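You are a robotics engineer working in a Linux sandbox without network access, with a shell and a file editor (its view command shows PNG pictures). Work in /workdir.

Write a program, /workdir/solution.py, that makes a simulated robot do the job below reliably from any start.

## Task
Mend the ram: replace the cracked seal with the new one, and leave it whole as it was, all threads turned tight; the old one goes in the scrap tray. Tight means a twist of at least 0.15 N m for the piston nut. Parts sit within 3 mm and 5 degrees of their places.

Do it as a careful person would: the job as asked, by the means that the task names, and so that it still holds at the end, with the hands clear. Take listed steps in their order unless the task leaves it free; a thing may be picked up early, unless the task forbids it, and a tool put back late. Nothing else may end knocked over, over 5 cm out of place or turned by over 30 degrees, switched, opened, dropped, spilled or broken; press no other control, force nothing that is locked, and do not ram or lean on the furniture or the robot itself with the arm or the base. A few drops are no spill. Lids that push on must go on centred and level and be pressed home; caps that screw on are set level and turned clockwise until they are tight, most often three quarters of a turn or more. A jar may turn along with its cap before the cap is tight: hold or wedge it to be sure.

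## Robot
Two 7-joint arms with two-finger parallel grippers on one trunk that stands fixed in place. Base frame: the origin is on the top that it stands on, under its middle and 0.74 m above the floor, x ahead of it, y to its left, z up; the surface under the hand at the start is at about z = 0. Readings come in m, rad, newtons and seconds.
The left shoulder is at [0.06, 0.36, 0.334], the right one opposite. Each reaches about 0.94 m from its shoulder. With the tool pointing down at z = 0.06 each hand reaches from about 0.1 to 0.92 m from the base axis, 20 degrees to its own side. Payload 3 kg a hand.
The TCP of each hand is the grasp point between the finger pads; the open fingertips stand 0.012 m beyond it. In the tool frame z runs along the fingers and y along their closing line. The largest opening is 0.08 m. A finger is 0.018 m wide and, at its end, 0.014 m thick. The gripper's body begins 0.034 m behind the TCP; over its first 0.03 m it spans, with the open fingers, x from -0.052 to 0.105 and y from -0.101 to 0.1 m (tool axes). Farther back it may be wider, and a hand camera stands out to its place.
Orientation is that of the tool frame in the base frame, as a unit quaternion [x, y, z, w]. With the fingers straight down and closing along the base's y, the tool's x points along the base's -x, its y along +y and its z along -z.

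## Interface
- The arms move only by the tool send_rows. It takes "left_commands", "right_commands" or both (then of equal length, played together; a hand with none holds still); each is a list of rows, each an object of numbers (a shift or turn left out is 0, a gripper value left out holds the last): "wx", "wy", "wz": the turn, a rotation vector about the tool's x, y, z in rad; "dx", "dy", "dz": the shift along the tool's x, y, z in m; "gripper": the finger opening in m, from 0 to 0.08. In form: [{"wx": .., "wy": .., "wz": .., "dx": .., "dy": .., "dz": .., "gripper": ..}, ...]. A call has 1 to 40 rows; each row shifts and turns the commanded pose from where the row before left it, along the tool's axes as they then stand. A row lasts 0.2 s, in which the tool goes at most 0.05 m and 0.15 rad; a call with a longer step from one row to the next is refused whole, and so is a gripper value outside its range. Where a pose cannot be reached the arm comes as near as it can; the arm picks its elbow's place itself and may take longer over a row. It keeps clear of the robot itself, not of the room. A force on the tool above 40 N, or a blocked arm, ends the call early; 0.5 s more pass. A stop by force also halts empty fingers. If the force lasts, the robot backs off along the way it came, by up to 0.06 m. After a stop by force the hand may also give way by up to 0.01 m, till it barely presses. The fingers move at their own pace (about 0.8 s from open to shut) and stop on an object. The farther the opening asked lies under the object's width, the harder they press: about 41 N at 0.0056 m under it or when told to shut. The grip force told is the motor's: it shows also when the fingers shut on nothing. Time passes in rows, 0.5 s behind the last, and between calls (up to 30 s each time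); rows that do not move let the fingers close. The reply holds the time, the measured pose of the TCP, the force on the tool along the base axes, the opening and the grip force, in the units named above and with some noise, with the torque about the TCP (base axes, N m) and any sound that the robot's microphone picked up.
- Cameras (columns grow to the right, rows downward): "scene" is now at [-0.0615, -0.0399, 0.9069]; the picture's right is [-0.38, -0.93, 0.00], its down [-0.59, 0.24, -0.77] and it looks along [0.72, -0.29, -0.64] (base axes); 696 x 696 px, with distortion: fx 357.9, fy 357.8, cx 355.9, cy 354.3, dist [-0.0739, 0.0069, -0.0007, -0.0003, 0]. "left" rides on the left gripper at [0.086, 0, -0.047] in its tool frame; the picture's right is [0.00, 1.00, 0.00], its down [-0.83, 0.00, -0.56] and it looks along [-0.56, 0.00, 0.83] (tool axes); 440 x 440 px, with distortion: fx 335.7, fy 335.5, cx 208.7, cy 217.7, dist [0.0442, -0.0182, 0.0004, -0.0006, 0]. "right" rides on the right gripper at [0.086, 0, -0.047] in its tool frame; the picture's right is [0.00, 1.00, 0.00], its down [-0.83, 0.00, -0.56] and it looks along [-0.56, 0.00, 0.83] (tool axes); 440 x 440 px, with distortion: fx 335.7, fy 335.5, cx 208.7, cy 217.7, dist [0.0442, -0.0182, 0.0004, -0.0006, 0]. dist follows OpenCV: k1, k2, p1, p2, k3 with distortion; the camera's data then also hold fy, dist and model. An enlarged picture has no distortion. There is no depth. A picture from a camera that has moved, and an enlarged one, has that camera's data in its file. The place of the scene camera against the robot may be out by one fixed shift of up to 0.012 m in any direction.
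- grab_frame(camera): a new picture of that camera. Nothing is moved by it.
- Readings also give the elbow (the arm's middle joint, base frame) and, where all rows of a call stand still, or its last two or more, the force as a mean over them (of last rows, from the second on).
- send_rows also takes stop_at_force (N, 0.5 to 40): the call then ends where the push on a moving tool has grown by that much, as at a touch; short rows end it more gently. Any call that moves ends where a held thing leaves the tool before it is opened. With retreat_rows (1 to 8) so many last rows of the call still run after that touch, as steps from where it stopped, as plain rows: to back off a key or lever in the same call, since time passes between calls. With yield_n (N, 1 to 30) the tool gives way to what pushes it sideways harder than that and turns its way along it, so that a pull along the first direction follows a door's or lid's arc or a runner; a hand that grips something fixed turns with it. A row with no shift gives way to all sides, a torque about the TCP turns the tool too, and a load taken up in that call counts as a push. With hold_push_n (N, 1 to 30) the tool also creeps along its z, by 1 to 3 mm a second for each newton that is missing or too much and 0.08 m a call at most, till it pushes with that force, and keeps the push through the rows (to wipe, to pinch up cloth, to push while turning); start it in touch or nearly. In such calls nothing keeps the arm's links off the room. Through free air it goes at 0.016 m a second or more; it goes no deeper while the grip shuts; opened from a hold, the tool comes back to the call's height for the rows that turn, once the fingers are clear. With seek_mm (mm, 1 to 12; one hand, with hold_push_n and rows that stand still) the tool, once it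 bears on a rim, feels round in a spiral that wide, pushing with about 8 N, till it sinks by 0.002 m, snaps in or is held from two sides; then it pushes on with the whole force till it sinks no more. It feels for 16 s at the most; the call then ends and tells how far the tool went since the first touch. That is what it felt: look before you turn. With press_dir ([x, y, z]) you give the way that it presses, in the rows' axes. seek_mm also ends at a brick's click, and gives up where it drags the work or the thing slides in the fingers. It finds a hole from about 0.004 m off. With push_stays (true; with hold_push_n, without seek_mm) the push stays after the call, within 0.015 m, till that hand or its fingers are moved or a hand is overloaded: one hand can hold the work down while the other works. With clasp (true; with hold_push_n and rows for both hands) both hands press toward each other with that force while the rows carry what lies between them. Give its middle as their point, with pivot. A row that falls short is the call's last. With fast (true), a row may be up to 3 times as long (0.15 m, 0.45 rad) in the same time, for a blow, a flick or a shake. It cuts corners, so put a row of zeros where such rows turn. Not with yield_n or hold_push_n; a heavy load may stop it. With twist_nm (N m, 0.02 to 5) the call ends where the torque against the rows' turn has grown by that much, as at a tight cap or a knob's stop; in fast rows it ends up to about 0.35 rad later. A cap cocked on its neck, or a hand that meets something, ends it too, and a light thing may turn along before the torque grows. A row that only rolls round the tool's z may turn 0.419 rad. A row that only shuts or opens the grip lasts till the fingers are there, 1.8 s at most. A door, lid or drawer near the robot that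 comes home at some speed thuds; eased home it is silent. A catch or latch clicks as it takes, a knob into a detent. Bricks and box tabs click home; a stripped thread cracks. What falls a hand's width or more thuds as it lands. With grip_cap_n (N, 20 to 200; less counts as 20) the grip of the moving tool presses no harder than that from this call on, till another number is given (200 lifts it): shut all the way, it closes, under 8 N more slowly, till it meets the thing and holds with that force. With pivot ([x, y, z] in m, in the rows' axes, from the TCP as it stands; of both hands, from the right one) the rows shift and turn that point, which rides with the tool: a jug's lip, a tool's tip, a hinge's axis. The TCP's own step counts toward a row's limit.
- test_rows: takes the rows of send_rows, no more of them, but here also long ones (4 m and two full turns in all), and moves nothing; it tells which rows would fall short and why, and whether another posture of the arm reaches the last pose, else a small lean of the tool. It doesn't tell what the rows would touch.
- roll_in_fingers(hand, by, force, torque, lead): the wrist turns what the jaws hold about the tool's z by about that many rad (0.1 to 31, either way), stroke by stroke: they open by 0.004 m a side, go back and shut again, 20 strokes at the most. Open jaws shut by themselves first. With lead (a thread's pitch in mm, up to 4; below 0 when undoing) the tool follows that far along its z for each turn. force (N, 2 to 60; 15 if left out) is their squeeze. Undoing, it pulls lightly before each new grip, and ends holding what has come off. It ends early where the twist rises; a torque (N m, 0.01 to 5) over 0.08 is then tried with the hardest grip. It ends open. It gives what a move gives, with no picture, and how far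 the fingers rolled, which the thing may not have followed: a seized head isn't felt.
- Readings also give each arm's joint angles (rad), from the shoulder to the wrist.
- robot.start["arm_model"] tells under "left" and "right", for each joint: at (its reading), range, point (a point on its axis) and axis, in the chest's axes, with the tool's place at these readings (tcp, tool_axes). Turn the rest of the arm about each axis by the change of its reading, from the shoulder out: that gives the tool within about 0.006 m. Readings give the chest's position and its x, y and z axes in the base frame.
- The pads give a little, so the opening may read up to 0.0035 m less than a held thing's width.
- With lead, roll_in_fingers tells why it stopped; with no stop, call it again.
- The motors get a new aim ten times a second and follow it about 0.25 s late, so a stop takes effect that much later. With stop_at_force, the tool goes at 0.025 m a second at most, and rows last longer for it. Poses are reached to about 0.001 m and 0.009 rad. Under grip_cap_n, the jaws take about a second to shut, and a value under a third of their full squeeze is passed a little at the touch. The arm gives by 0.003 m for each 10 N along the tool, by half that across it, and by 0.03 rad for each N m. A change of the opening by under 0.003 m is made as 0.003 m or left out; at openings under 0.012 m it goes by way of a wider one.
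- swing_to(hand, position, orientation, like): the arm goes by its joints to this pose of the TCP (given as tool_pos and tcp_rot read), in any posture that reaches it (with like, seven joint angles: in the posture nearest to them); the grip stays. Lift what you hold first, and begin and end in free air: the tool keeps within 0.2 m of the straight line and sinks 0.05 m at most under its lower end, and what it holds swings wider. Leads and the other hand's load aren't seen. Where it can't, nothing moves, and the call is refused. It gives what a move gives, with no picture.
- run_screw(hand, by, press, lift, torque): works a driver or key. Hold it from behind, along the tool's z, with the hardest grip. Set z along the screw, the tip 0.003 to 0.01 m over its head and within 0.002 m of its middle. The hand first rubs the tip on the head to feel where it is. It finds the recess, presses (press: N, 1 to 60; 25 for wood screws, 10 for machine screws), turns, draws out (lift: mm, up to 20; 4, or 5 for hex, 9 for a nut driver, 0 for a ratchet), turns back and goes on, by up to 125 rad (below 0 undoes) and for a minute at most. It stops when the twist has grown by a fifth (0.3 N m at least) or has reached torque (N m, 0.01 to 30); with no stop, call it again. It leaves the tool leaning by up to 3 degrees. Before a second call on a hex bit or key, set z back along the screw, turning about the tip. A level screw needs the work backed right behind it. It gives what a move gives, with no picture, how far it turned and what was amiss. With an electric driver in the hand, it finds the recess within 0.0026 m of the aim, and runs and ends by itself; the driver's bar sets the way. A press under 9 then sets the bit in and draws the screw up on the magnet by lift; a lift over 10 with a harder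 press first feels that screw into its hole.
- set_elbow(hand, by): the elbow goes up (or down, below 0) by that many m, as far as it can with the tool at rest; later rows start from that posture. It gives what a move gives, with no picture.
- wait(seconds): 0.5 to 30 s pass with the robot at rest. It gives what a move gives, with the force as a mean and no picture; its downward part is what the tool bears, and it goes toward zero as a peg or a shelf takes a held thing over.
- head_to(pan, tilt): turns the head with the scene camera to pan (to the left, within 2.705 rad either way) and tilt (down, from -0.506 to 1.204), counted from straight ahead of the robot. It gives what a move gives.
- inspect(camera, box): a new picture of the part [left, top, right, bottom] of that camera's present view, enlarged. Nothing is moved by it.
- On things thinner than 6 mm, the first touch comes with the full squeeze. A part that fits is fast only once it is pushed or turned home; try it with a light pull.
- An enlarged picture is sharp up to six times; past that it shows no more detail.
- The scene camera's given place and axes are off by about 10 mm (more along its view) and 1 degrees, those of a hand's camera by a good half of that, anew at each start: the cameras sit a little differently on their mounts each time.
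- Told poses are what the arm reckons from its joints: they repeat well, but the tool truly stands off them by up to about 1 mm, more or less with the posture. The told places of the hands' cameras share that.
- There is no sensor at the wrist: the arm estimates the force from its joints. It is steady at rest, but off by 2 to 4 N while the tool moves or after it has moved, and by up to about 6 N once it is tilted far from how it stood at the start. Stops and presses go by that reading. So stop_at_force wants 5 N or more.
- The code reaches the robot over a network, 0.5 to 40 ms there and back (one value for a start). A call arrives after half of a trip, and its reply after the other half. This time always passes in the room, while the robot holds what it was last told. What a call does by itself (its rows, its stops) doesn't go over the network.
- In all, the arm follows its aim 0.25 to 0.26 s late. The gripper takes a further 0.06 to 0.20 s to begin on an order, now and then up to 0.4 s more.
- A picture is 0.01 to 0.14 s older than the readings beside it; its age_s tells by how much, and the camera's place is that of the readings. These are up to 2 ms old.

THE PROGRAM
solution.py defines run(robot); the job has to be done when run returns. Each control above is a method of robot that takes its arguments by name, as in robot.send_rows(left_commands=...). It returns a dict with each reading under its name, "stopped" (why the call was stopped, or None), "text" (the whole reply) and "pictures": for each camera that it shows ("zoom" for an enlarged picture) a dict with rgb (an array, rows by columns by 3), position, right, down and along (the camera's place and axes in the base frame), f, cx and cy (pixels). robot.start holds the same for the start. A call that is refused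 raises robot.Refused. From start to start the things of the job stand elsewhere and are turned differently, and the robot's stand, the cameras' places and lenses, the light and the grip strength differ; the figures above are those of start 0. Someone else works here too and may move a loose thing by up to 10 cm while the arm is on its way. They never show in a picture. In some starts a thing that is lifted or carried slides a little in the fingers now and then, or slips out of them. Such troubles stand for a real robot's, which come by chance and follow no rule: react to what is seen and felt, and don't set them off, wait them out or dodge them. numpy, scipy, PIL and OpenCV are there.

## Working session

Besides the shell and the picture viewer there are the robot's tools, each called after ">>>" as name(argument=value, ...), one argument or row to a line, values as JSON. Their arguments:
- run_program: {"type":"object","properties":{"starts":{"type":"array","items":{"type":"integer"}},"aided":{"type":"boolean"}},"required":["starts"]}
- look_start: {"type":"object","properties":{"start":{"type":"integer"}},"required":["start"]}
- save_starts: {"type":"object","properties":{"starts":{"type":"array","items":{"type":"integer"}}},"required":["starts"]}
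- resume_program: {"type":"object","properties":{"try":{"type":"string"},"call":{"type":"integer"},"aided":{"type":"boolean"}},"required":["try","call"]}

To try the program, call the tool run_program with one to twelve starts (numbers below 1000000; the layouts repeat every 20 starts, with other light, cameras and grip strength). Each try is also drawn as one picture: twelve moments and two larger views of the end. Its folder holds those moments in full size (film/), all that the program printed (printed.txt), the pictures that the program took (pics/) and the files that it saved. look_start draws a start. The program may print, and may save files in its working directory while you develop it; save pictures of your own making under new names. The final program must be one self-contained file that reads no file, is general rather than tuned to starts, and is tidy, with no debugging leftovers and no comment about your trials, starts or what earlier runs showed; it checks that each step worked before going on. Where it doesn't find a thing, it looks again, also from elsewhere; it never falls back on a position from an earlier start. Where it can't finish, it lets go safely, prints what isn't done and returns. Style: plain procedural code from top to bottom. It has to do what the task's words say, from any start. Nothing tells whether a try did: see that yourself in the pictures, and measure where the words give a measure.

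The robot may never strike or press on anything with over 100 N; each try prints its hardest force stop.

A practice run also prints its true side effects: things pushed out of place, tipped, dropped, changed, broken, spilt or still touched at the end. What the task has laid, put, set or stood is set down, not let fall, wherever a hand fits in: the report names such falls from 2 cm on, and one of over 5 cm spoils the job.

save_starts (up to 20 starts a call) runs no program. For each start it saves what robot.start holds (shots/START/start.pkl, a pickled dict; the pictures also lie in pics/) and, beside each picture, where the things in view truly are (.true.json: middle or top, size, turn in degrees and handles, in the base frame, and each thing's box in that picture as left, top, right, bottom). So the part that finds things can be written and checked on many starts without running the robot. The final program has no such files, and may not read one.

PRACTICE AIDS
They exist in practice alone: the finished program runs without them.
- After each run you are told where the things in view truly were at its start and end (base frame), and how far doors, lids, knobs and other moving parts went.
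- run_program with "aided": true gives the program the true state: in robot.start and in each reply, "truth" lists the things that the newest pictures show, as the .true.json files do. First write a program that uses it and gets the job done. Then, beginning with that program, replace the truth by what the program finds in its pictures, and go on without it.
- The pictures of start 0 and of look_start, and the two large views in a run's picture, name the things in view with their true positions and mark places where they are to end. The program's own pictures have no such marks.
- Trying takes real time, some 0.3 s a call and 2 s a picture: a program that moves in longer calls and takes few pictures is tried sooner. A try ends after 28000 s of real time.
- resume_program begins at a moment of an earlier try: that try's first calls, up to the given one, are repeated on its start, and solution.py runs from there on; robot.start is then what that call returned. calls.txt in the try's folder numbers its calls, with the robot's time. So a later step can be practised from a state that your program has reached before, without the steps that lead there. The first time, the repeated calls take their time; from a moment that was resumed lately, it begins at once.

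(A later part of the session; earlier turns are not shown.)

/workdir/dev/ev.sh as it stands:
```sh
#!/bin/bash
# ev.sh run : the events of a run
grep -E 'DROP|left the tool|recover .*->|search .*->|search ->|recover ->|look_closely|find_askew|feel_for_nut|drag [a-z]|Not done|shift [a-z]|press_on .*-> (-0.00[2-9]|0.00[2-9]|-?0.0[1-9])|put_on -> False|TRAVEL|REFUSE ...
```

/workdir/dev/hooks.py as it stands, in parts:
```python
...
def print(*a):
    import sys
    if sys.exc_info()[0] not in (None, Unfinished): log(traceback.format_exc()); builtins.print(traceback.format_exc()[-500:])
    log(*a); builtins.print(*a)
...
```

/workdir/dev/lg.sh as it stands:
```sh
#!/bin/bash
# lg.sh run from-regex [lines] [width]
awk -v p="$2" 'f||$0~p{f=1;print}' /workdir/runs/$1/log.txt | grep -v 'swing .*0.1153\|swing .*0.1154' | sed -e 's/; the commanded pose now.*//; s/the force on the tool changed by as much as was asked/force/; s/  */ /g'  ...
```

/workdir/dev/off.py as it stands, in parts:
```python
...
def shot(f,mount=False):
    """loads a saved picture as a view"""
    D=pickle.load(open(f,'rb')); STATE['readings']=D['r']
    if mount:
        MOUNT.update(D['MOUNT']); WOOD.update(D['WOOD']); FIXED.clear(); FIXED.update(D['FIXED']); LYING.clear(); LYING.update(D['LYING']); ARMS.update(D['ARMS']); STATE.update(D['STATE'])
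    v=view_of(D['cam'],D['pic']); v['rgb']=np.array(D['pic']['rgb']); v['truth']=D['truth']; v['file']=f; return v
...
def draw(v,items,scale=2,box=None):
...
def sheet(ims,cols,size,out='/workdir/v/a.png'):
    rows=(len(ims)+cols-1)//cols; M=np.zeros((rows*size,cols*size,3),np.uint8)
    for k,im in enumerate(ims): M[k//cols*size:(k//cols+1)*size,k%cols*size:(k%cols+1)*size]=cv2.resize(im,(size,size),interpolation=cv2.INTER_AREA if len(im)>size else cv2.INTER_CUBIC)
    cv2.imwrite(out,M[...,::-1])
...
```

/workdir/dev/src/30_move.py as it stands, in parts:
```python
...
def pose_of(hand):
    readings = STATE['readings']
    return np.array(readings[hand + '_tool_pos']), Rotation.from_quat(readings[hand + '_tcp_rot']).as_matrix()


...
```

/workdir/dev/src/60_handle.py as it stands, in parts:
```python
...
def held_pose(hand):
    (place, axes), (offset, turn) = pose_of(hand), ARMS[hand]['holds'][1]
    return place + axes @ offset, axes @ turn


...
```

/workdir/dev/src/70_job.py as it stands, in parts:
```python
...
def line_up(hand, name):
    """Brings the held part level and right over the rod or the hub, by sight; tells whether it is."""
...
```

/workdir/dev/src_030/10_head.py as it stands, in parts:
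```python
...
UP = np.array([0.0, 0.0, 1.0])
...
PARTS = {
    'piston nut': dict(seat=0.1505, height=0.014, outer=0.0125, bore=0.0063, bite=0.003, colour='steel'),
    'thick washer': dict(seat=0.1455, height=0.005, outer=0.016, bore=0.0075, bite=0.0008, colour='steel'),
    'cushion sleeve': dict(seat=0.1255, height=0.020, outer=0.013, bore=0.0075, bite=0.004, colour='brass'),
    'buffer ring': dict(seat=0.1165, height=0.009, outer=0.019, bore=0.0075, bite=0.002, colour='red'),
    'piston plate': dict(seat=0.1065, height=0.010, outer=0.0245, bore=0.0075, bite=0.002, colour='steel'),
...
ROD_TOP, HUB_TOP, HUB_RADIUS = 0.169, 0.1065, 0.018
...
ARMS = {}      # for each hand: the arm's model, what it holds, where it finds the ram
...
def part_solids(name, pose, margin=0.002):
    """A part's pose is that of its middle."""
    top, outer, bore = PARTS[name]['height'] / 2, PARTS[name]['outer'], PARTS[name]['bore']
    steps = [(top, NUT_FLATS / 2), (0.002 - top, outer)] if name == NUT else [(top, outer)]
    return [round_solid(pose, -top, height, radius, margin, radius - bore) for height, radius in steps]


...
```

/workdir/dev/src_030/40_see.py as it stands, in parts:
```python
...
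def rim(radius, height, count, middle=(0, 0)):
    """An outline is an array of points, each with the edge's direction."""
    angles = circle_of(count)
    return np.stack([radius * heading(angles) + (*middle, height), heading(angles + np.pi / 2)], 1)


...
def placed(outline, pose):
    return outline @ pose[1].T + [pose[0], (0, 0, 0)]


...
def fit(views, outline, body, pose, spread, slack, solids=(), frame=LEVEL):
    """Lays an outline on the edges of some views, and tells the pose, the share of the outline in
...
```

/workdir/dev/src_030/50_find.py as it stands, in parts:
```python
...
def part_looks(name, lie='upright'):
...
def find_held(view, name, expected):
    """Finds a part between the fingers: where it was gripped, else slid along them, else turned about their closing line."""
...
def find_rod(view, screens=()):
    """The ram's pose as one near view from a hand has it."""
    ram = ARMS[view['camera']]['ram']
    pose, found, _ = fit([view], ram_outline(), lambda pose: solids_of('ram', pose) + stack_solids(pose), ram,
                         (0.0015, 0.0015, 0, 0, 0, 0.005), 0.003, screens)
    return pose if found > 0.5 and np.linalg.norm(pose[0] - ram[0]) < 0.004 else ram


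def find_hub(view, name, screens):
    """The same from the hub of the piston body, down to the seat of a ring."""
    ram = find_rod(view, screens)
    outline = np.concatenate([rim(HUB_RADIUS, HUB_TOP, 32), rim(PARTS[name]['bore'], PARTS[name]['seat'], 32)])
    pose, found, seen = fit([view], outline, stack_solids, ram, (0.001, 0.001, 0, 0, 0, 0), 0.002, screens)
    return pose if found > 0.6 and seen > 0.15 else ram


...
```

>>> run_program(
  starts=[103,104,106,109,112,113,115,119,100,101,107,111],
)

```text
start 103: the program ran to its end; ended at 1207 s after 665 calls; force stops 0; side effects: none; picture: runs/031_start103/film.png
truly, at the start (base frame, m): guide ring middle [0.29, -0.2, 0.072], turned -90.0 degrees; new seal middle [0.259, 0.073, 0.013], turned 70.0 degrees; backing ring middle [0.29, -0.2, 0.095], turned -90.0 degrees; guide ring middle [0.29, -0.2, 0.102], turned -90.0 degrees; piston plate middle [0.29, -0.2, 0.112], turned -90.0 degrees; buffer ring middle [0.29, -0.2, 0.121], turned -90.0 degrees; cushion sleeve middle [0.29, -0.2, 0.135], turned -90.0 degrees; thick washer middle [0.29, -0.2, 0.148], turned -90.0 degrees; piston nut middle [0.29, -0.2, 0.157], turned -90.0 degrees; cracked seal middle [0.29, -0.2, 0.087], turned -90.0 degrees; ram scrap top [0.274, -0.544, 0.004], turned -85.0 degrees; leaflet middle [0.546, -0.072, 0.133], turned -83.0 degrees
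truly, at the end (base frame, m): piston body middle [0.29, -0.2, 0.083], turned -89.0 degrees; guide ring middle [0.29, -0.2, 0.072], turned -89.0 degrees; backing ring middle [0.29, -0.2, 0.079], turned -89.0 degrees; new seal middle [0.291, -0.2, 0.087], turned 107.0 degrees; backing ring middle [0.29, -0.2, 0.095], turned -176.0 degrees; guide ring middle [0.291, -0.2, 0.102], turned -49.0 degrees; piston plate middle [0.29, -0.2, 0.111], turned -75.0 degrees; buffer ring middle [0.29, -0.2, 0.121], turned -61.0 degrees; cushion sleeve middle [0.29, -0.2, 0.135], turned 103.0 degrees; thick washer middle [0.29, -0.2, 0.148], turned -122.0 degrees; piston nut middle [0.29, -0.2, 0.157], turned -168.0 degrees; cracked seal middle [0.286, -0.54, 0.009], turned 139.0 degrees; ram scrap top [0.274, -0.544, 0.004], turned -85.0 degrees
The ram is whole again, with the new seal; the cracked one lies in the scrap tray.

start 104: the program ran to its end; ended at 1612 s after 900 calls; force stops 0; side effects: none; picture: runs/031_start104/film.png
truly, at the start (base frame, m): piston body middle [0.276, -0.219, 0.083], turned -45.0 degrees; guide ring middle [0.276, -0.219, 0.072], turned -45.0 degrees; backing ring middle [0.276, -0.219, 0.079], turned -45.0 degrees; new seal middle [0.054, -0.139, 0.016], turned -122.0 degrees; backing ring middle [0.276, -0.219, 0.095], turned -45.0 degrees; guide ring middle [0.276, -0.219, 0.102], turned -45.0 degrees; piston plate middle [0.276, -0.219, 0.112], turned -45.0 degrees; buffer ring middle [0.276, -0.219, 0.121], turned -45.0 degrees; cushion sleeve middle [0.276, -0.219, 0.135], turned -45.0 degrees; thick washer middle [0.276, -0.219, 0.148], turned -45.0 degrees; piston nut middle [0.276, -0.219, 0.157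], turned -45.0 degrees; cracked seal middle [0.276, -0.219, 0.087], turned -45.0 degrees; ram scrap top [0.392, -0.535, 0.004], turned -48.0 degrees; leaflet middle [0.428, -0.026, 0.133], turned -58.0 degrees; scrap tray middle [0.392, -0.535, 0.016], turned -48.0 degrees
truly, at the end (base frame, m): piston body middle [0.276, -0.219, 0.083], turned -45.0 degrees; guide ring middle [0.276, -0.219, 0.072], turned -45.0 degrees; backing ring middle [0.276, -0.219, 0.079], turned -45.0 degrees; new seal middle [0.276, -0.219, 0.087], turned -102.0 degrees; backing ring middle [0.276, -0.218, 0.095], turned -41.0 degrees; guide ring middle [0.276, -0.218, 0.102], turned -46.0 degrees; piston plate middle [0.275, -0.219, 0.111], turned 30.0 degrees; buffer ring middle [0.275, -0.219, 0.121], turned 164.0 degrees; cushion sleeve middle [0.276, -0.219, 0.135], turned -46.0 degrees; thick washer middle [0.276, -0.219, 0.148], turned 133.0 degrees; piston nut middle [0.276, -0.219, 0.157], turned -65.0 degrees; cracked seal middle [0.393, -0.534, 0.009], turned 56.0 degrees; ram scrap top [0.392, -0.535, 0.004], turned -48.0 degrees
The ram is whole again, with the new seal; the cracked one lies in the scrap tray.

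start 106: the program ran to its end; ended at 1254 s after 673 calls; force stops 0; side effects: none; picture: runs/031_start106/film.png
truly, at the start (base frame, m): piston body middle [0.55, -0.06, 0.083], turned 0.0 degrees; guide ring middle [0.55, -0.06, 0.072], turned 0.0 degrees; backing ring middle [0.55, -0.06, 0.079], turned 0.0 degrees; new seal middle [0.609, -0.008, 0.015], turned -148.0 degrees; backing ring middle [0.55, -0.06, 0.095], turned 0.0 degrees; guide ring middle [0.55, -0.06, 0.102], turned 0.0 degrees; piston plate middle [0.55, -0.06, 0.112], turned 0.0 degrees; buffer ring middle [0.55, -0.06, 0.121], turned 0.0 degrees; cushion sleeve middle [0.55, -0.06, 0.135], turned 0.0 degrees; thick washer middle [0.55, -0.06, 0.148], turned 0.0 degrees; piston nut middle [0.55, -0.06, 0.157], turned 0.0 degrees; cracked seal middle [0.55, -0.06, 0.087], turned 0.0 degrees; ram scrap top [0.794, -0.205, 0.004], turned -20.0 degrees; leaflet middle [0.562, 0.226, 0.133], turned -18.0 degrees; seal block middle [0.389, -0.22, 0.008], turned -30.0 degrees
truly, at the end (base frame, m): piston body middle [0.55, -0.06, 0.083], turned 1.0 degrees; guide ring middle [0.551, -0.06, 0.072], turned 2.0 degrees; backing ring middle [0.551, -0.06, 0.079], turned 2.0 degrees; new seal middle [0.551, -0.06, 0.087], turned -132.0 degrees; backing ring middle [0.551, -0.06, 0.095], turned 18.0 degrees; guide ring middle [0.55, -0.06, 0.102], turned 24.0 degrees; piston plate middle [0.55, -0.06, 0.111], turned -31.0 degrees; buffer ring middle [0.55, -0.06, 0.121], turned 0.0 degrees; cushion sleeve middle [0.55, -0.06, 0.135], turned 8.0 degrees; thick washer middle [0.55, -0.06, 0.148], turned -2.0 degrees; piston nut middle [0.55, -0.06, 0.157], turned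 -20.0 degrees; cracked seal middle [0.795, -0.208, 0.009], turned 3.0 degrees; ram scrap top [0.794, -0.205, 0.004], turned -20.0 degrees
The ram is whole again, with the new seal; the cracked one lies in the scrap tray.

start 109: the program ran to its end; ended at 1284 s after 692 calls; force stops 0; side effects: none; picture: runs/031_start109/film.png
truly, at the start (base frame, m): piston body middle [0.29, -0.2, 0.083], turned -90.0 degrees; guide ring middle [0.29, -0.2, 0.072], turned -90.0 degrees; backing ring middle [0.29, -0.2, 0.079], turned -90.0 degrees; new seal middle [0.374, -0.245, 0.005], turned 160.0 degrees; backing ring middle [0.29, -0.2, 0.095], turned -90.0 degrees; guide ring middle [0.29, -0.2, 0.102], turned -90.0 degrees; piston plate middle [0.29, -0.2, 0.112], turned -90.0 degrees; buffer ring middle [0.29, -0.2, 0.121], turned -90.0 degrees; cushion sleeve middle [0.29, -0.2, 0.135], turned -90.0 degrees; thick washer middle [0.29, -0.2, 0.148], turned -90.0 degrees; piston nut middle [0.29, -0.2, 0.157], turned -90.0 degrees; cracked seal middle [0.29, -0.2, 0.087], turned -90.0 degrees; ram scrap top [0.336, -0.391, 0.004], turned -55.0 degrees; leaflet middle [0.554, -0.237, 0.133], turned -91.0 degrees; scrap tray middle [0.336, -0.391, 0.016], turned -55.0 degrees
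truly, at the end (base frame, m): piston body middle [0.29, -0.2, 0.083], turned -90.0 degrees; guide ring middle [0.29, -0.2, 0.072], turned -90.0 degrees; backing ring middle [0.29, -0.2, 0.079], turned -90.0 degrees; new seal middle [0.29, -0.2, 0.087], turned -180.0 degrees; backing ring middle [0.29, -0.2, 0.095], turned -90.0 degrees; guide ring middle [0.291, -0.2, 0.102], turned -90.0 degrees; piston plate middle [0.29, -0.2, 0.111], turned 149.0 degrees; buffer ring middle [0.29, -0.2, 0.121], turned -45.0 degrees; thick washer middle [0.29, -0.2, 0.148], turned -92.0 degrees; piston nut middle [0.29, -0.2, 0.157], turned -53.0 degrees; cracked seal middle [0.341, -0.387, 0.009], turned 147.0 degrees; ram scrap top [0.336, -0.391, 0.004], turned -55.0 degrees
The ram is whole again, with the new seal; the cracked one lies in the scrap tray.

start 112: the program ran to its end; ended at 1200 s after 649 calls; force stops 0; side effects: none; picture: runs/031_start112/film.png
truly, at the start (base frame, m): piston body middle [0.55, -0.06, 0.083], turned 0.0 degrees; guide ring middle [0.55, -0.06, 0.072], turned 0.0 degrees; backing ring middle [0.55, -0.06, 0.079], turned 0.0 degrees; new seal middle [0.558, -0.199, 0.005], turned 169.0 degrees; backing ring middle [0.55, -0.06, 0.095], turned 0.0 degrees; guide ring middle [0.55, -0.06, 0.102], turned 0.0 degrees; piston plate middle [0.55, -0.06, 0.112], turned 0.0 degrees; buffer ring middle [0.55, -0.06, 0.121], turned 0.0 degrees; cushion sleeve middle [0.55, -0.06, 0.135], turned 0.0 degrees; thick washer middle [0.55, -0.06, 0.148], turned 0.0 degrees; piston nut middle [0.55, -0.06, 0.157], turned 0.0 degrees; cracked seal middle [0.55, -0.06, 0.087], turned 0.0 degrees; ram scrap top [0.878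, -0.137, 0.004], turned 0.0 degrees; leaflet middle [0.424, 0.242, 0.133], turned 17.0 degrees
truly, at the end (base frame, m): piston body middle [0.55, -0.061, 0.083], turned -3.0 degrees; guide ring middle [0.55, -0.061, 0.072], turned -3.0 degrees; backing ring middle [0.55, -0.061, 0.079], turned -3.0 degrees; new seal middle [0.551, -0.061, 0.087], turned 168.0 degrees; backing ring middle [0.55, -0.061, 0.095], turned -45.0 degrees; guide ring middle [0.55, -0.061, 0.102], turned 26.0 degrees; piston plate middle [0.55, -0.06, 0.111], turned -16.0 degrees; buffer ring middle [0.55, -0.06, 0.121], turned -33.0 degrees; cushion sleeve middle [0.55, -0.06, 0.135], turned -152.0 degrees; thick washer middle [0.55, -0.06, 0.148], turned 43.0 degrees; piston nut middle [0.55, -0.06, 0.157], turned -79.0 degrees; cracked seal middle [0.855, -0.136, 0.009], turned 169.0 degrees; ram scrap top [0.878, -0.137, 0.004], turned 0.0 degrees
The ram is whole again, with the new seal; the cracked one lies in the scrap tray.

start 113: the program ran to its end; ended at 1277 s after 670 calls; force stops 0; side effects: none; picture: runs/031_start113/film.png
truly, at the start (base frame, m): piston body middle [0.55, -0.06, 0.083], turned 0.0 degrees; guide ring middle [0.55, -0.06, 0.072], turned 0.0 degrees; backing ring middle [0.55, -0.06, 0.079], turned 0.0 degrees; new seal middle [0.467, -0.046, 0.014], turned -32.0 degrees; backing ring middle [0.55, -0.06, 0.095], turned 0.0 degrees; guide ring middle [0.55, -0.06, 0.102], turned 0.0 degrees; piston plate middle [0.55, -0.06, 0.112], turned 0.0 degrees; buffer ring middle [0.55, -0.06, 0.121], turned 0.0 degrees; cushion sleeve middle [0.55, -0.06, 0.135], turned 0.0 degrees; thick washer middle [0.55, -0.06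, 0.148], turned 0.0 degrees; piston nut middle [0.55, -0.06, 0.157], turned 0.0 degrees; cracked seal middle [0.55, -0.06, 0.087], turned 0.0 degrees; ram scrap top [0.765, -0.038, 0.004], turned 39.0 degrees; leaflet middle [0.393, 0.273, 0.133], turned 0.0 degrees; scrap tray middle [0.765, -0.038, 0.016], turned 39.0 degrees
truly, at the end (base frame, m): piston body middle [0.55, -0.06, 0.083], turned 1.0 degrees; guide ring middle [0.55, -0.059, 0.072], turned 0.0 degrees; backing ring middle [0.55, -0.059, 0.079], turned 0.0 degrees; new seal middle [0.55, -0.059, 0.087], turned -50.0 degrees; backing ring middle [0.549, -0.06, 0.095], turned 32.0 degrees; guide ring middle [0.549, -0.06, 0.102], turned 16.0 degrees; piston plate middle [0.55, -0.06, 0.111], turned -15.0 degrees; buffer ring middle [0.55, -0.06, 0.121], turned 30.0 degrees; cushion sleeve middle [0.55, -0.06, 0.135], turned -2.0 degrees; thick washer middle [0.55, -0.06, 0.148], turned -123.0 degrees; piston nut middle [0.55, -0.06, 0.157], turned -19.0 degrees; cracked seal middle [0.765, -0.037, 0.009], turned 17.0 degrees; ram scrap top [0.765, -0.038, 0.004], turned 39.0 degrees
The ram is whole again, with the new seal; the cracked one lies in the scrap tray.

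start 115: the program ran to its end; ended at 1287 s after 678 calls; force stops 0; side effects: none; picture: runs/031_start115/film.png
truly, at the start (base frame, m): piston body middle [0.55, -0.06, 0.083], turned 0.0 degrees; guide ring middle [0.55, -0.06, 0.072], turned 0.0 degrees; backing ring middle [0.55, -0.06, 0.079], turned 0.0 degrees; new seal middle [0.447, -0.028, 0.005], turned 3.0 degrees; backing ring middle [0.55, -0.06, 0.095], turned 0.0 degrees; guide ring middle [0.55, -0.06, 0.102], turned 0.0 degrees; piston plate middle [0.55, -0.06, 0.112], turned 0.0 degrees; buffer ring middle [0.55, -0.06, 0.121], turned 0.0 degrees; cushion sleeve middle [0.55, -0.06, 0.135], turned 0.0 degrees; thick washer middle [0.55, -0.06, 0.148], turned 0.0 degrees; piston nut middle [0.55, -0.06, 0.157], turned 0.0 degrees; cracked seal middle [0.55, -0.06, 0.087], turned 0.0 degrees; ram scrap top [0.823, -0.002, 0.004], turned -29.0 degrees; leaflet middle [0.475, 0.172, 0.133], turned 10.0 degrees; seal block middle [0.413, -0.148, 0.008], turned -14.0 degrees
truly, at the end (base frame, m): piston body middle [0.55, -0.06, 0.083], turned 0.0 degrees; guide ring middle [0.55, -0.06, 0.072], turned 0.0 degrees; backing ring middle [0.55, -0.06, 0.079], turned 0.0 degrees; new seal middle [0.55, -0.06, 0.087], turned 25.0 degrees; backing ring middle [0.55, -0.059, 0.095], turned -28.0 degrees; guide ring middle [0.551, -0.059, 0.102], turned 33.0 degrees; piston plate middle [0.55, -0.06, 0.111], turned -27.0 degrees; buffer ring middle [0.55, -0.06, 0.121], turned 45.0 degrees; cushion sleeve middle [0.55, -0.06, 0.135], turned 14.0 degrees; thick washer middle [0.55, -0.06, 0.148], turned -2.0 degrees; piston nut middle [0.55, -0.06, 0.157], turned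 -81.0 degrees; cracked seal middle [0.821, -0.003, 0.009], turned -162.0 degrees; ram scrap top [0.823, -0.002, 0.004], turned -29.0 degrees
The ram is whole again, with the new seal; the cracked one lies in the scrap tray.

start 119: the program ran to its end; ended at 1214 s after 626 calls; force stops 0; side effects: none; picture: runs/031_start119/film.png
truly, at the start (base frame, m): piston body middle [0.55, -0.06, 0.083], turned 0.0 degrees; guide ring middle [0.55, -0.06, 0.072], turned 0.0 degrees; backing ring middle [0.55, -0.06, 0.079], turned 0.0 degrees; new seal middle [0.474, 0.031, 0.005], turned 92.0 degrees; backing ring middle [0.55, -0.06, 0.095], turned 0.0 degrees; guide ring middle [0.55, -0.06, 0.102], turned 0.0 degrees; piston plate middle [0.55, -0.06, 0.112], turned 0.0 degrees; buffer ring middle [0.55, -0.06, 0.121], turned 0.0 degrees; cushion sleeve middle [0.55, -0.06, 0.135], turned 0.0 degrees; thick washer middle [0.55, -0.06, 0.148], turned 0.0 degrees; piston nut middle [0.55, -0.06, 0.157], turned 0.0 degrees; cracked seal middle [0.55, -0.06, 0.087], turned 0.0 degrees; ram scrap top [0.814, -0.135, 0.004], turned -35.0 degrees; leaflet middle [0.394, 0.204, 0.133], turned 1.0 degrees
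truly, at the end (base frame, m): piston body middle [0.55, -0.06, 0.083], turned -1.0 degrees; guide ring middle [0.55, -0.06, 0.072], turned -1.0 degrees; backing ring middle [0.55, -0.06, 0.079], turned -1.0 degrees; new seal middle [0.55, -0.06, 0.087], turned 92.0 degrees; backing ring middle [0.55, -0.06, 0.095], turned 47.0 degrees; guide ring middle [0.55, -0.06, 0.102], turned -32.0 degrees; piston plate middle [0.55, -0.06, 0.111], turned -16.0 degrees; buffer ring middle [0.55, -0.06, 0.121], turned -16.0 degrees; cushion sleeve middle [0.55, -0.06, 0.135], turned 24.0 degrees; thick washer middle [0.55, -0.06, 0.148], turned -19.0 degrees; piston nut middle [0.55, -0.06, 0.157], turned 36.0 degrees; cracked seal middle [0.813, -0.135, 0.009], turned -50.0 degrees; ram scrap top [0.814, -0.135, 0.004], turned -35.0 degrees
The ram is whole again, with the new seal; the cracked one lies in the scrap tray.

start 100: the program ran to its end; ended at 1225 s after 666 calls; force stops 0; side effects: none; picture: runs/031_start100/film.png
truly, at the start (base frame, m): piston body middle [0.55, -0.06, 0.083], turned 0.0 degrees; guide ring middle [0.55, -0.06, 0.072], turned 0.0 degrees; backing ring middle [0.55, -0.06, 0.079], turned 0.0 degrees; new seal middle [0.52, -0.183, 0.005], turned -76.0 degrees; backing ring middle [0.55, -0.06, 0.095], turned 0.0 degrees; guide ring middle [0.55, -0.06, 0.102], turned 0.0 degrees; piston plate middle [0.55, -0.06, 0.112], turned 0.0 degrees; buffer ring middle [0.55, -0.06, 0.121], turned 0.0 degrees; cushion sleeve middle [0.55, -0.06, 0.135], turned 0.0 degrees; thick washer middle [0.55, -0.06, 0.148], turned 0.0 degrees; piston nut middle [0.55, -0.06, 0.157], turned 0.0 degrees; cracked seal middle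 [0.55, -0.06, 0.087], turned 0.0 degrees; ram scrap top [0.828, -0.108, 0.004], turned 26.0 degrees; leaflet middle [0.568, 0.271, 0.133], turned 18.0 degrees
truly, at the end (base frame, m): piston body middle [0.55, -0.06, 0.083], turned -1.0 degrees; guide ring middle [0.55, -0.06, 0.072], turned -1.0 degrees; backing ring middle [0.55, -0.059, 0.079], turned -1.0 degrees; new seal middle [0.551, -0.06, 0.087], turned -46.0 degrees; backing ring middle [0.55, -0.06, 0.095], turned 6.0 degrees; guide ring middle [0.551, -0.06, 0.102], turned 15.0 degrees; piston plate middle [0.55, -0.06, 0.111], turned 15.0 degrees; buffer ring middle [0.55, -0.06, 0.121], turned -15.0 degrees; cushion sleeve middle [0.55, -0.06, 0.135], turned 14.0 degrees; thick washer middle [0.55, -0.06, 0.148], turned -1.0 degrees; piston nut middle [0.55, -0.06, 0.157], turned -16.0 degrees; cracked seal middle [0.826, -0.107, 0.009], turned -109.0 degrees; ram scrap top [0.828, -0.108, 0.004], turned 26.0 degrees
The ram is whole again, with the new seal; the cracked one lies in the scrap tray.

start 101: the program ran to its end; ended at 1262 s after 671 calls; force stops 0; side effects: none; picture: runs/031_start101/film.png
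truly, at the start (base frame, m): piston body middle [0.29, -0.2, 0.083], turned -90.0 degrees; guide ring middle [0.29, -0.2, 0.072], turned -90.0 degrees; backing ring middle [0.29, -0.2, 0.079], turned -90.0 degrees; new seal middle [0.349, -0.018, 0.013], turned 162.0 degrees; backing ring middle [0.29, -0.2, 0.095], turned -90.0 degrees; guide ring middle [0.29, -0.2, 0.102], turned -90.0 degrees; piston plate middle [0.29, -0.2, 0.112], turned -90.0 degrees; buffer ring middle [0.29, -0.2, 0.121], turned -90.0 degrees; cushion sleeve middle [0.29, -0.2, 0.135], turned -90.0 degrees; thick washer middle [0.29, -0.2, 0.148], turned -90.0 degrees; piston nut middle [0.29, -0.2, 0.157], turned -90.0 degrees; cracked seal middle [0.29, -0.2, 0.087], turned -90.0 degrees; ram scrap top [0.345, -0.538, 0.004], turned -103.0 degrees; leaflet middle [0.605, -0.112, 0.133], turned -81.0 degrees; scrap tray middle [0.345, -0.538, 0.016], turned -103.0 degrees
truly, at the end (base frame, m): piston body middle [0.29, -0.2, 0.083], turned -91.0 degrees; guide ring middle [0.29, -0.2, 0.072], turned -90.0 degrees; backing ring middle [0.29, -0.2, 0.079], turned -90.0 degrees; new seal middle [0.29, -0.2, 0.087], turned 3.0 degrees; backing ring middle [0.289, -0.201, 0.095], turned -90.0 degrees; guide ring middle [0.289, -0.2, 0.102], turned -45.0 degrees; piston plate middle [0.29, -0.2, 0.111], turned -91.0 degrees; buffer ring middle [0.29, -0.2, 0.121], turned -153.0 degrees; cushion sleeve middle [0.29, -0.2, 0.135], turned -46.0 degrees; thick washer middle [0.29, -0.2, 0.148], turned -46.0 degrees; piston nut middle [0.29, -0.2, 0.157], turned -109.0 degrees; cracked seal middle [0.359, -0.54, 0.009], turned 33.0 degrees; ram scrap top [0.345, -0.538, 0.004], turned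 -103.0 degrees
The ram is whole again, with the new seal; the cracked one lies in the scrap tray.

start 107: the program ran to its end; ended at 1168 s after 635 calls; force stops 0; side effects: none; picture: runs/031_start107/film.png
truly, at the start (base frame, m): new seal middle [0.172, -0.012, 0.016], turned -97.0 degrees; guide ring middle [0.19, -0.15, 0.102], turned -90.0 degrees; piston plate middle [0.19, -0.15, 0.112], turned -90.0 degrees; buffer ring middle [0.19, -0.15, 0.121], turned -90.0 degrees; thick washer middle [0.19, -0.15, 0.148], turned -90.0 degrees; piston nut middle [0.19, -0.15, 0.157], turned -90.0 degrees; cracked seal middle [0.19, -0.15, 0.087], turned -90.0 degrees; ram scrap top [0.276, -0.37, 0.004], turned -123.0 degrees; leaflet middle [0.546, -0.188, 0.133], turned -99.0 degrees; ram tube middle [0.56, -0.59, 0.049], turned 0.0 degrees
truly, at the end (base frame, m): piston body middle [0.19, -0.15, 0.083], turned -91.0 degrees; guide ring middle [0.19, -0.15, 0.072], turned -91.0 degrees; backing ring middle [0.19, -0.15, 0.079], turned -91.0 degrees; new seal middle [0.19, -0.15, 0.087], turned -139.0 degrees; backing ring middle [0.189, -0.15, 0.095], turned -97.0 degrees; guide ring middle [0.189, -0.15, 0.102], turned -90.0 degrees; piston plate middle [0.19, -0.15, 0.111], turned -90.0 degrees; buffer ring middle [0.19, -0.15, 0.121], turned -90.0 degrees; cushion sleeve middle [0.19, -0.15, 0.135], turned -31.0 degrees; thick washer middle [0.19, -0.15, 0.148], turned -32.0 degrees; piston nut middle [0.19, -0.15, 0.157], turned -171.0 degrees; cracked seal middle [0.275, -0.368, 0.009], turned 131.0 degrees; ram scrap top [0.276, -0.37, 0.004], turned -123.0 degrees
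The ram is whole again, with the new seal; the cracked one lies in the scrap tray.

start 111: the program ran to its end; ended at 1246 s after 665 calls; force stops 0; side effects: none; picture: runs/031_start111/film.png
truly, at the start (base frame, m): new seal middle [0.131, -0.006, 0.015], turned 128.0 degrees; guide ring middle [0.276, -0.148, 0.102], turned -45.0 degrees; piston plate middle [0.276, -0.148, 0.112], turned -45.0 degrees; buffer ring middle [0.276, -0.148, 0.121], turned -45.0 degrees; cushion sleeve middle [0.276, -0.148, 0.135], turned -45.0 degrees; thick washer middle [0.276, -0.148, 0.148], turned -45.0 degrees; piston nut middle [0.276, -0.148, 0.157], turned -45.0 degrees; cracked seal middle [0.276, -0.148, 0.087], turned -45.0 degrees; ram scrap top [0.434, -0.341, 0.004], turned -15.0 degrees; leaflet middle [0.433, 0.038, 0.133], turned -26.0 degrees; scrap tray middle [0.434, -0.341, 0.016], turned -15.0 degrees
truly, at the end (base frame, m): piston body middle [0.276, -0.149, 0.083], turned -47.0 degrees; guide ring middle [0.276, -0.149, 0.072], turned -47.0 degrees; backing ring middle [0.276, -0.149, 0.079], turned -47.0 degrees; new seal middle [0.276, -0.149, 0.087], turned 141.0 degrees; backing ring middle [0.275, -0.149, 0.095], turned -77.0 degrees; guide ring middle [0.275, -0.148, 0.102], turned 22.0 degrees; piston plate middle [0.275, -0.148, 0.111], turned 120.0 degrees; buffer ring middle [0.276, -0.149, 0.121], turned -1.0 degrees; cushion sleeve middle [0.276, -0.149, 0.135], turned -44.0 degrees; thick washer middle [0.275, -0.148, 0.148], turned 119.0 degrees; piston nut middle [0.276, -0.148, 0.157], turned -121.0 degrees; cracked seal middle [0.436, -0.33, 0.009], turned 117.0 degrees; ram scrap top [0.434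, -0.341, 0.004], turned -15.0 degrees
The ram is whole again, with the new seal; the cracked one lies in the scrap tray.
```

```bash
cd /workdir; cp -r dev/src dev/src_031; for r in runs/031_start*; do echo $r $(grep -c REPOSTURE $r/log.txt) rep $(grep -c 'left the tool' $r/log.txt) slips $(grep -c 'blocked' $r/log.txt) blocked $(grep -c 'thud' $r/log.txt) thud $(grep -c 'REFUSED' $r/log.txt) refused; grep 'tighten\|END' $r/log.txt | sed 's/  */ /g' | cut -c1-150; done; dev/ev.sh 031_start104
```

```text
runs/031_start100 0 rep 0 slips 0 blocked 0 thud 0 refused
[1190.8] tighten left -> True p[ 0.5506 -0.0585 0.1655] op0.0198 F[5.4, -2.1, -0.3] 19s
[1224.9] END 1638s real 666 calls 83 pictures 57s cpu 284 MB
runs/031_start101 0 rep 0 slips 0 blocked 0 thud 0 refused
[1230.4] tighten left -> True p[ 0.2905 -0.1996 0.1648] op0.0202 F[-0.4, 5.5, -1.8] 26s
[1261.5] END 1514s real 671 calls 78 pictures 62s cpu 286 MB
runs/031_start103 0 rep 0 slips 0 blocked 0 thud 0 refused
[1177.3] tighten left -> True p[ 0.2901 -0.2 0.1657] op0.0195 F[0.9, -3.2, -2.6] 16s
[1206.7] END 1440s real 665 calls 81 pictures 52s cpu 269 MB
runs/031_start104 1 rep 2 slips 0 blocked 1 thud 2 refused
[1582.3] tighten left -> True p[ 0.2757 -0.2191 0.1656] op0.0196 F[3.2, 0.5, 1.1] 15s
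[1611.7] END 2022s real 898 calls 94 pictures 114s cpu 277 MB
runs/031_start106 0 rep 2 slips 0 blocked 1 thud 0 refused
[1230.5] tighten right -> True p[ 0.5509 -0.06 0.1658] op0.0199 F[-3.8, -0.6, 1.0] 29s
[1254.3] END 1548s real 673 calls 79 pictures 71s cpu 269 MB
runs/031_start107 0 rep 0 slips 0 blocked 0 thud 0 refused
[1137.5] tighten left -> True p[ 0.192 -0.149 0.1669] op0.02 F[0.2, -3.4, 1.1] 23s
[1167.9] END 1493s real 635 calls 81 pictures 60s cpu 283 MB
runs/031_start109 0 rep 1 slips 0 blocked 1 thud 0 refused
[1256.3] tighten left -> True p[ 0.2883 -0.2008 0.1665] op0.0199 F[-1.9, 2.0, 1.5] 25s
[1283.5] END 1544s real 692 calls 91 pictures 82s cpu 277 MB
runs/031_start111 0 rep 0 slips 0 blocked 0 thud 0 refused
[1214.4] tighten left -> True p[ 0.2755 -0.1484 0.1658] op0.0199 F[3.0, -1.1, -0.7] 19s
[1246.2] END 1733s real 665 calls 76 pictures 71s cpu 270 MB
runs/031_start112 0 rep 1 slips 0 blocked 0 thud 2 refused
[1163.4] tighten left -> True p[ 0.5502 -0.0593 0.1652] op0.0198 F[0.4, 2.1, 1.3] 20s
[1199.9] END 1594s real 647 calls 74 pictures 48s cpu 289 MB
runs/031_start113 0 rep 0 slips 0 blocked 0 thud 0 refused
[1241.2] tighten left -> True p[ 0.5505 -0.0575 0.1654] op0.0196 F[4.5, -1.0, -0.2] 20s
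[1277.1] END 1590s real 670 calls 75 pictures 67s cpu 277 MB
runs/031_start115 0 rep 1 slips 0 blocked 1 thud 0 refused
[1249.7] tighten right -> True p[ 0.5502 -0.0603 0.1661] op0.0195 F[6.7, 1.1, 0.8] 21s
[1286.7] END 1604s real 678 calls 76 pictures 65s cpu 278 MB
runs/031_start119 0 rep 0 slips 0 blocked 0 thud 0 refused
[1188.4] tighten right -> True p[ 0.5502 -0.0596 0.1661] op0.0201 F[0.7, -2.0, 0.7] 28s
[1214.2] END 1443s real 626 calls 70 pictures 55s cpu 266 MB
[105.2] look_closely new seal [0.053 -0.138 0.017] -> (0.929 ([0.054 -0.138 0.017] tilt26))
[105.2] shift new seal (left 0.837) @72
[509.4] REFUSED swing_to it found no way there; nothing moved
[509.4] REFUSED swing_to it found no way there; nothing moved
[726.3] put_on -> False
[734.8] find_askew new seal -> ([0.275 -0.220 0.107] tilt22)
[734.8] recover -> None
[734.8] shift new seal (left 0.837) @399
[809.5] #435 NATURAL
[836.6] look_closely new seal [0.262 0.255 0.007 ] -> (0.838 ([0.264 0.256 0.005] tilt0))
[836.6] recover -> None
[898.6] shift backing ring (left 0.837) @497
[1204.2] #724 NATURAL
[1204.2] put_on -> False
[1219.0] press_on left thick washer 15 -> -0.004
[1244.9] look_closely thick washer [0.309 -0.054 0.007 ] -> (0.962 ([0.309 -0.054 0.002] tilt0))
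[1244.9] recover -> None
[1244.9] shift thick washer (left 0.837) @752
[1244.9] drag thick washer @752
[1307.3] look_closely thick washer [0.269 -0.053 0.007 ] -> (0.964 ([0.269 -0.054 0.002] tilt0))
[1307.3] recover -> None
[1378.8] look_closely piston nut [0.404 -0.302 0.007 ] -> (0.935 ([0.388 -0.291 0.007] tilt0))
[1378.8] recover -> None
[1378.8] pick -> None
[1605.4] look_closely cracked seal [0.394 -0.533 0.009 ] -> (0.932 ([0.393 -0.533 0.010] tilt0))
```

View /workdir/runs/031_start109/film.png

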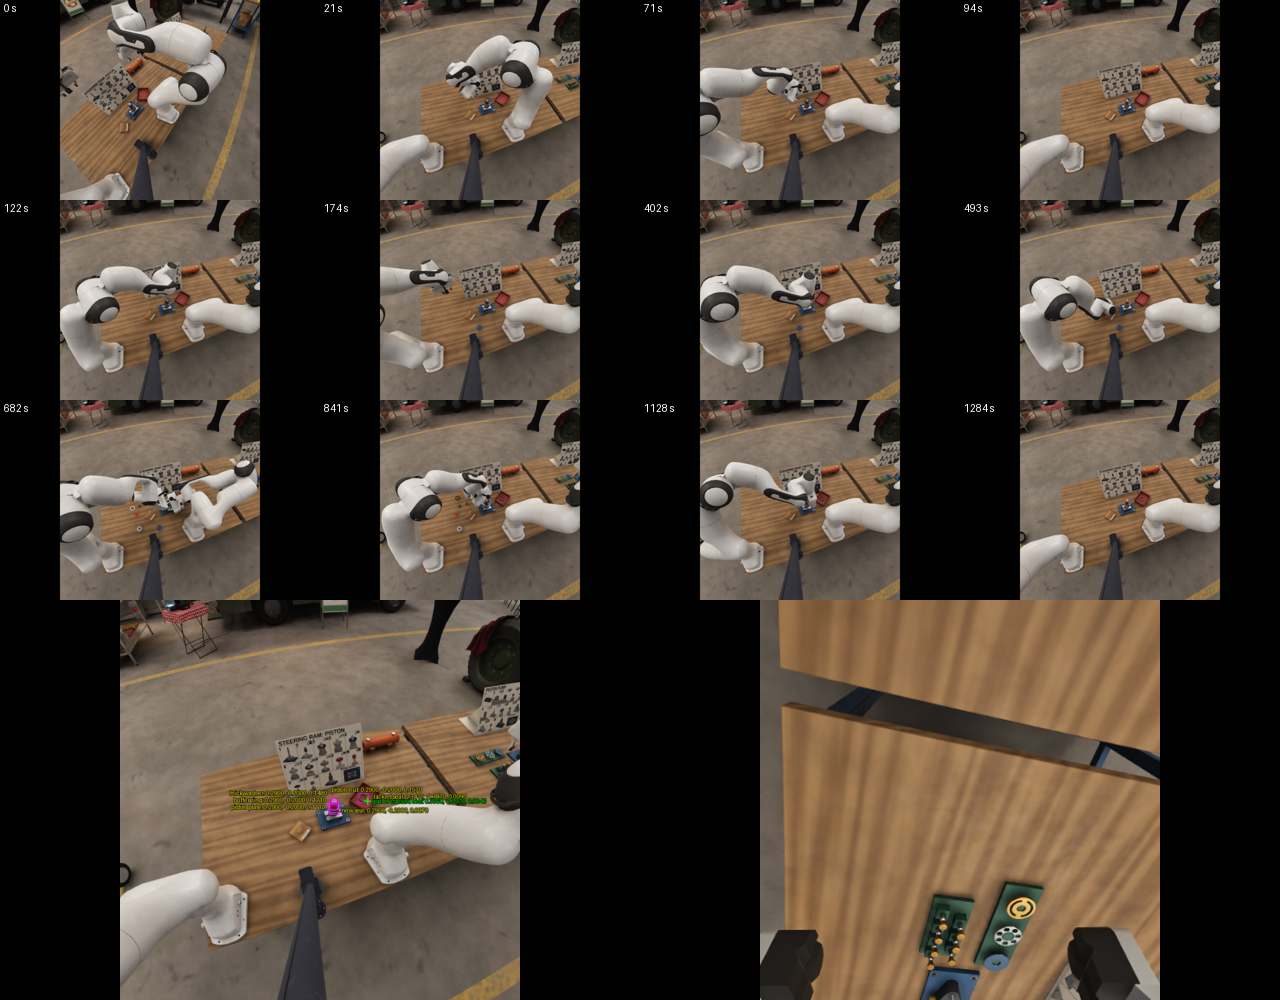

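```bash
cd /workdir && ls runs/031_start109/pics | head -30 | tr '\n' ' '; ls *.png v/ 2>/dev/null | tr '\n' ' '; echo; dev/lg.sh 031_start104 'put_on new seal' 26 200; grep -B3 -A6 'REFUSED' runs/031_start112/log.txt | cut -c1-220 | head -24;  grep -B1 -A3 'REPOSTURE' runs/031_start104/log.txt | cut -c1-220
```

```text
000_left.json 000_left.png 000_right.json 000_right.png 000_scene.json 000_scene.png 007_scene.json 007_scene.png 008_zoom.json 008_zoom.png 009_zoom.json 009_zoom.png 011_scene.json 011_scene.png 012_zoom.json 012_zoom.png 013_zoom.json 013_zoom.png 018_right.json 018_right.png 023_right.json 023_right.png 029_right.json 029_right.png 034_right.json 034_right.png 042_left.json 042_left.png 047_left.json 047_left.png v/: a.png all0.png b.png scenes0.png scenes1.png scenes2.png scenes3.png scenes4.png 
[ 699.3] put_on new seal @370
[ 702.9] first_reached (<left c0.4 az180 l48 [ 0.2782 -0.2185 0.0986]> <left c0.5 az165 l48 [ 0.2781 -0.2192 0.0986]> ..17) -> <left c0.4 az180 l48 [ 0.2782 -0.2185 0.0986]> 4s
[ 702.9] find_held #49 new seal ([ 0.2757 -0.2185 0.1864] tilt0) -> (0.8348 ([ 0.2755 -0.2177 0.1873] tilt0)) 
[ 709.7] find_held #50 new seal ([ 0.276 -0.2182 0.1313] tilt0) -> (0.7940 ([ 0.2765 -0.2179 0.1312] tilt0)) 
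[ 714.5] line_up left new seal -> True p[ 0.2779 -0.2198 0.1416] op0.0502 F[1.6, 2.0, 0.4] 12s
[ 722.0] bear_down left 0.0438 30 -> 0.0004 p[ 0.2803 -0.2238 0.0984] op0.0443 F[8.6, -14.1, -6.9] 15s
[ 722.0] thread_on left new seal 0.0870 -> False p[ 0.2803 -0.2238 0.0984] op0.0443 F[8.6, -14.1, -6.9] 15s
[ 726.3] put_on -> False 35s
[ 726.3] recover new seal [ 0.2781 -0.2204 0.2058] @389
[ 734.8] find_askew new seal -> ([ 0.2753 -0.2201 0.1078] tilt22) 6s
[ 734.8] recover -> None 7s
[ 734.8] first_reached () -> None 
[ 734.8] shift new seal (left 0.8378) @399
[ 734.8] pull_off new seal (<left c1.5 az-61 l45 [ 0.2757 -0.224 0.1165]> <left c1.5 az-52 l45 [ 0.2758 -0.2239 0.1165]> ..425) @399
[ 760.9] first_reached (<right c2.2 az105 l70 [ 0.2783 -0.2265 0.0626]>) -> <right c2.2 az105 l70 [ 0.2783 -0.2265 0.0626]> 9s
[ 767.5] swing left ([ 0.2754 -0.2144 0.2091] tilt130) -> True p[ 0.2749 -0.2137 0.2093] op0.065 F[-0.1, 0.2, -0.1] 4s
[ 784.8] close_on left new seal ([ 0.2753 -0.2201 0.1078] tilt22) -> True p[ 0.2755 -0.2137 0.1179] op0.0496 F[3.9, -2.0, -1.0] 30s
[ 797.2] pull_off -> left 84s
[ 797.2] park left (left 0.8378) @430
[ 806.0] first_reached (<left c7.0 az-120 l50 [0.2782 0.2806 0.0242]> <left c7.8 az-120 l50 [0.4532 0.2556 0.0242]> ..49) -> <left c7.0 az-120 l50 [0.2782 0.2806 0.0242]> 9s
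[ 808.1] #434 send_rows: stopped in row 4 (left hand): force
[ 809.5] #435 send_rows: stopped in row 5 (left hand): the held thing left the tool; the commanded pose is now the measured one
[ 811.9] #436 send_rows: stopped in row 8 (left hand): force
[ 811.9] bear_down left 0.0202 5 -> -0.0004 p[0.2799 0.2812 0.0238] op0.0 F[-0.7, 0.9, 1.0] 3s
[ 811.9] set_down <left c7.0 az-120 l50 [0.2782 0.2806 0.0242]> -> False 5s
[ 811.9] park -> False p[0.2799 0.2812 0.0238] op0.0 F[-0.7, 0.9, 1.0] 17s
[ 615.0]   close_on right cracked seal ([0.6804 0.1221 0.005 ] tilt0) -> True  p[0.6808 0.1217 0.0169] op0.0498 F[1.9, -0.1, -1.0] 4s
[ 616.5]  pick -> right   8s
[ 616.5]  over_tray right @298
[ 620.0] REFUSED swing_to it found no way there; nothing moved
[ 620.0] REFUSED swing_to it found no way there; nothing moved
[ 620.0]    swing right ([ 0.8536 -0.1329  0.119 ] tilt164)  -> False  p[ 0.7713 -0.008   0.0749] op0.0498 F[3.0, 2.8, -0.9] 5s
[ 620.0]    TRAVEL FAILED right [ 0.8536 -0.1329  0.119 ] [ 0.3236  1.1121 -0.0175  0.9174 -0.239   0.9381 -2.171 ] at [ 0.7713 -0.008   0.0749] [ 0.578  1.155 -0.23   0.927  0.265  1.047 -0.41 ]
[ 625.5]   first_reached (<right c5.9 az-30 l16 [ 0.8536 -0.1329  0.029 ]> <right c6.1 az-15 l16 [ 0.8535 -0.133   0.029 ]> ..8) -> <right c6.1 az-0 l16 [ 0.8535 -0.1332  0.029 ]>   11s
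[ 627.4]   first_reached (<right c4.1 az-0 l16 [ 0.8542 -0.1371  0.029 ]> <right c4.3 az-15 l16 [ 0.8542 -0.137   0.029 ]> ..8) -> <right c4.1 az-0 l16 [ 0.8542 -0.1371  0.029 ]>   
[ 627.4]  over_tray -> <right c4.1 az-0 l16 [ 0.8542 -0.1371  0.029 ]>  p[ 0.8541 -0.1374  0.1185] op0.0494 F[0.9, 1.9, 0.7] 15s
[ 634.6]   bear_down right 0.0136 5 -> -0.0011  p[ 0.8534 -0.137   0.0279] op0.0494 F[1.8, 0.1, 1.1] 
[1378.8]  pick -> None   21s
[1389.2] REPOSTURE left [ 0.3883 -0.2913  0.0151] [ 0.979  0.911  0.161  1.393 -0.168  0.85   1.772]
[1393.3]   swing left ([ 0.3883 -0.2913  0.0651] tilt180)  -> True  p[ 0.3888 -0.2917  0.0659] op0.0329 F[0.1, 1.3, 0.5] 
[1393.3]  first_reached (<left c4.9 az-147 l0 [ 0.3883 -0.2913  0.0151]>) -> <left c4.9 az-147 l0 [ 0.3883 -0.2913  0.0151]>   8s
[1393.3]  pick piston nut <left c4.9 az-147 l0 [ 0.3883 -0.2913  0.0151]> @833
```

```bash
cd /workdir && ls runs/031_start104/s04[89]* runs/031_start104/s05[012]*; sed -n '374,392p' runs/031_start104/calls.txt; cat > dev/t61.py <<'E'
exec(open('/workdir/dev/off.py').read())
ims=[]
for f in sorted(glob.glob('/workdir/runs/031_start104/s0*line_up.pkl'))[:2]:
    v=shot(f,True); h=v['camera']; name=ARMS[h]['holds'][0]
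    q,pose=find_held(v,name,held_pose(h)); sc=part_solids(name,pose)
    rod=find_rod(v,sc); hub=find_hub(v,name,sc)
    outline = np.concatenate([rim(HUB_RADIUS, HUB_TOP, 32), rim(PARTS[name]['bore'], PARTS[name]['seat'], 32)])
    print(f,q,pose[0]*1000,'known',ARMS[h]['ram'][0]*1000,'rod',rod[0]*1000,'hub',hub[0]*1000,'tcp',pose_of(h)[0]*1000, fit([v], outline, stack_solids, rod, (0.001, 0.001, 0, 0, 0, 0), 0.002, sc)[1:])
    ims.append(draw(v,[placed(part_looks(name)[0],pose),placed(outline,hub)],4,(hub[0]+UP*0.125 if len(ims) else hub[0]+UP*0.15,0.045 if len(ims) else 0.07)))
sheet(ims,2,700)
E
python dev/t61.py
```

```text
runs/031_start104/s048_pick.pkl
runs/031_start104/s049_line_up.pkl
runs/031_start104/s050_line_up.pkl
runs/031_start104/s051_views_of.pkl
runs/031_start104/s052_views_of.pkl
374 702.9 s grab_frame
375 706.1 s send_rows
376 707.0 s send_rows
377 707.9 s send_rows
378 708.8 s send_rows
379 709.7 s send_rows
380 709.7 s grab_frame
381 710.9 s send_rows
382 711.8 s send_rows
383 712.7 s send_rows
384 713.6 s send_rows
385 714.5 s send_rows
386 721.1 s send_rows
387 722.0 s send_rows
388 723.4 s send_rows
389 726.3 s send_rows
390 727.2 s send_rows
391 728.1 s send_rows
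392 728.6 s test_rows
/workdir/runs/031_start104/s049_line_up.pkl 0.8348485195275509 [ 275.459 -217.673  187.265] known [ 275.59  -218.605    0.   ] rod [ 275.91  -218.675    0.   ] hub [ 276.03  -218.384    0.   ] tcp [ 278.3 -218.4  198. ] (np.float64(0.7948717948717948), 0.609375)
/workdir/runs/031_start104/s050_line_up.pkl 0.7939560622959346 [ 276.497 -217.878  131.211] known [ 275.59  -218.605    0.   ] rod [ 275.761 -218.498    0.   ] hub [ 275.944 -218.253    0.   ] tcp [ 278.8 -218.9  142. ] (np.float64(0.8518518518518519), 0.421875)
```

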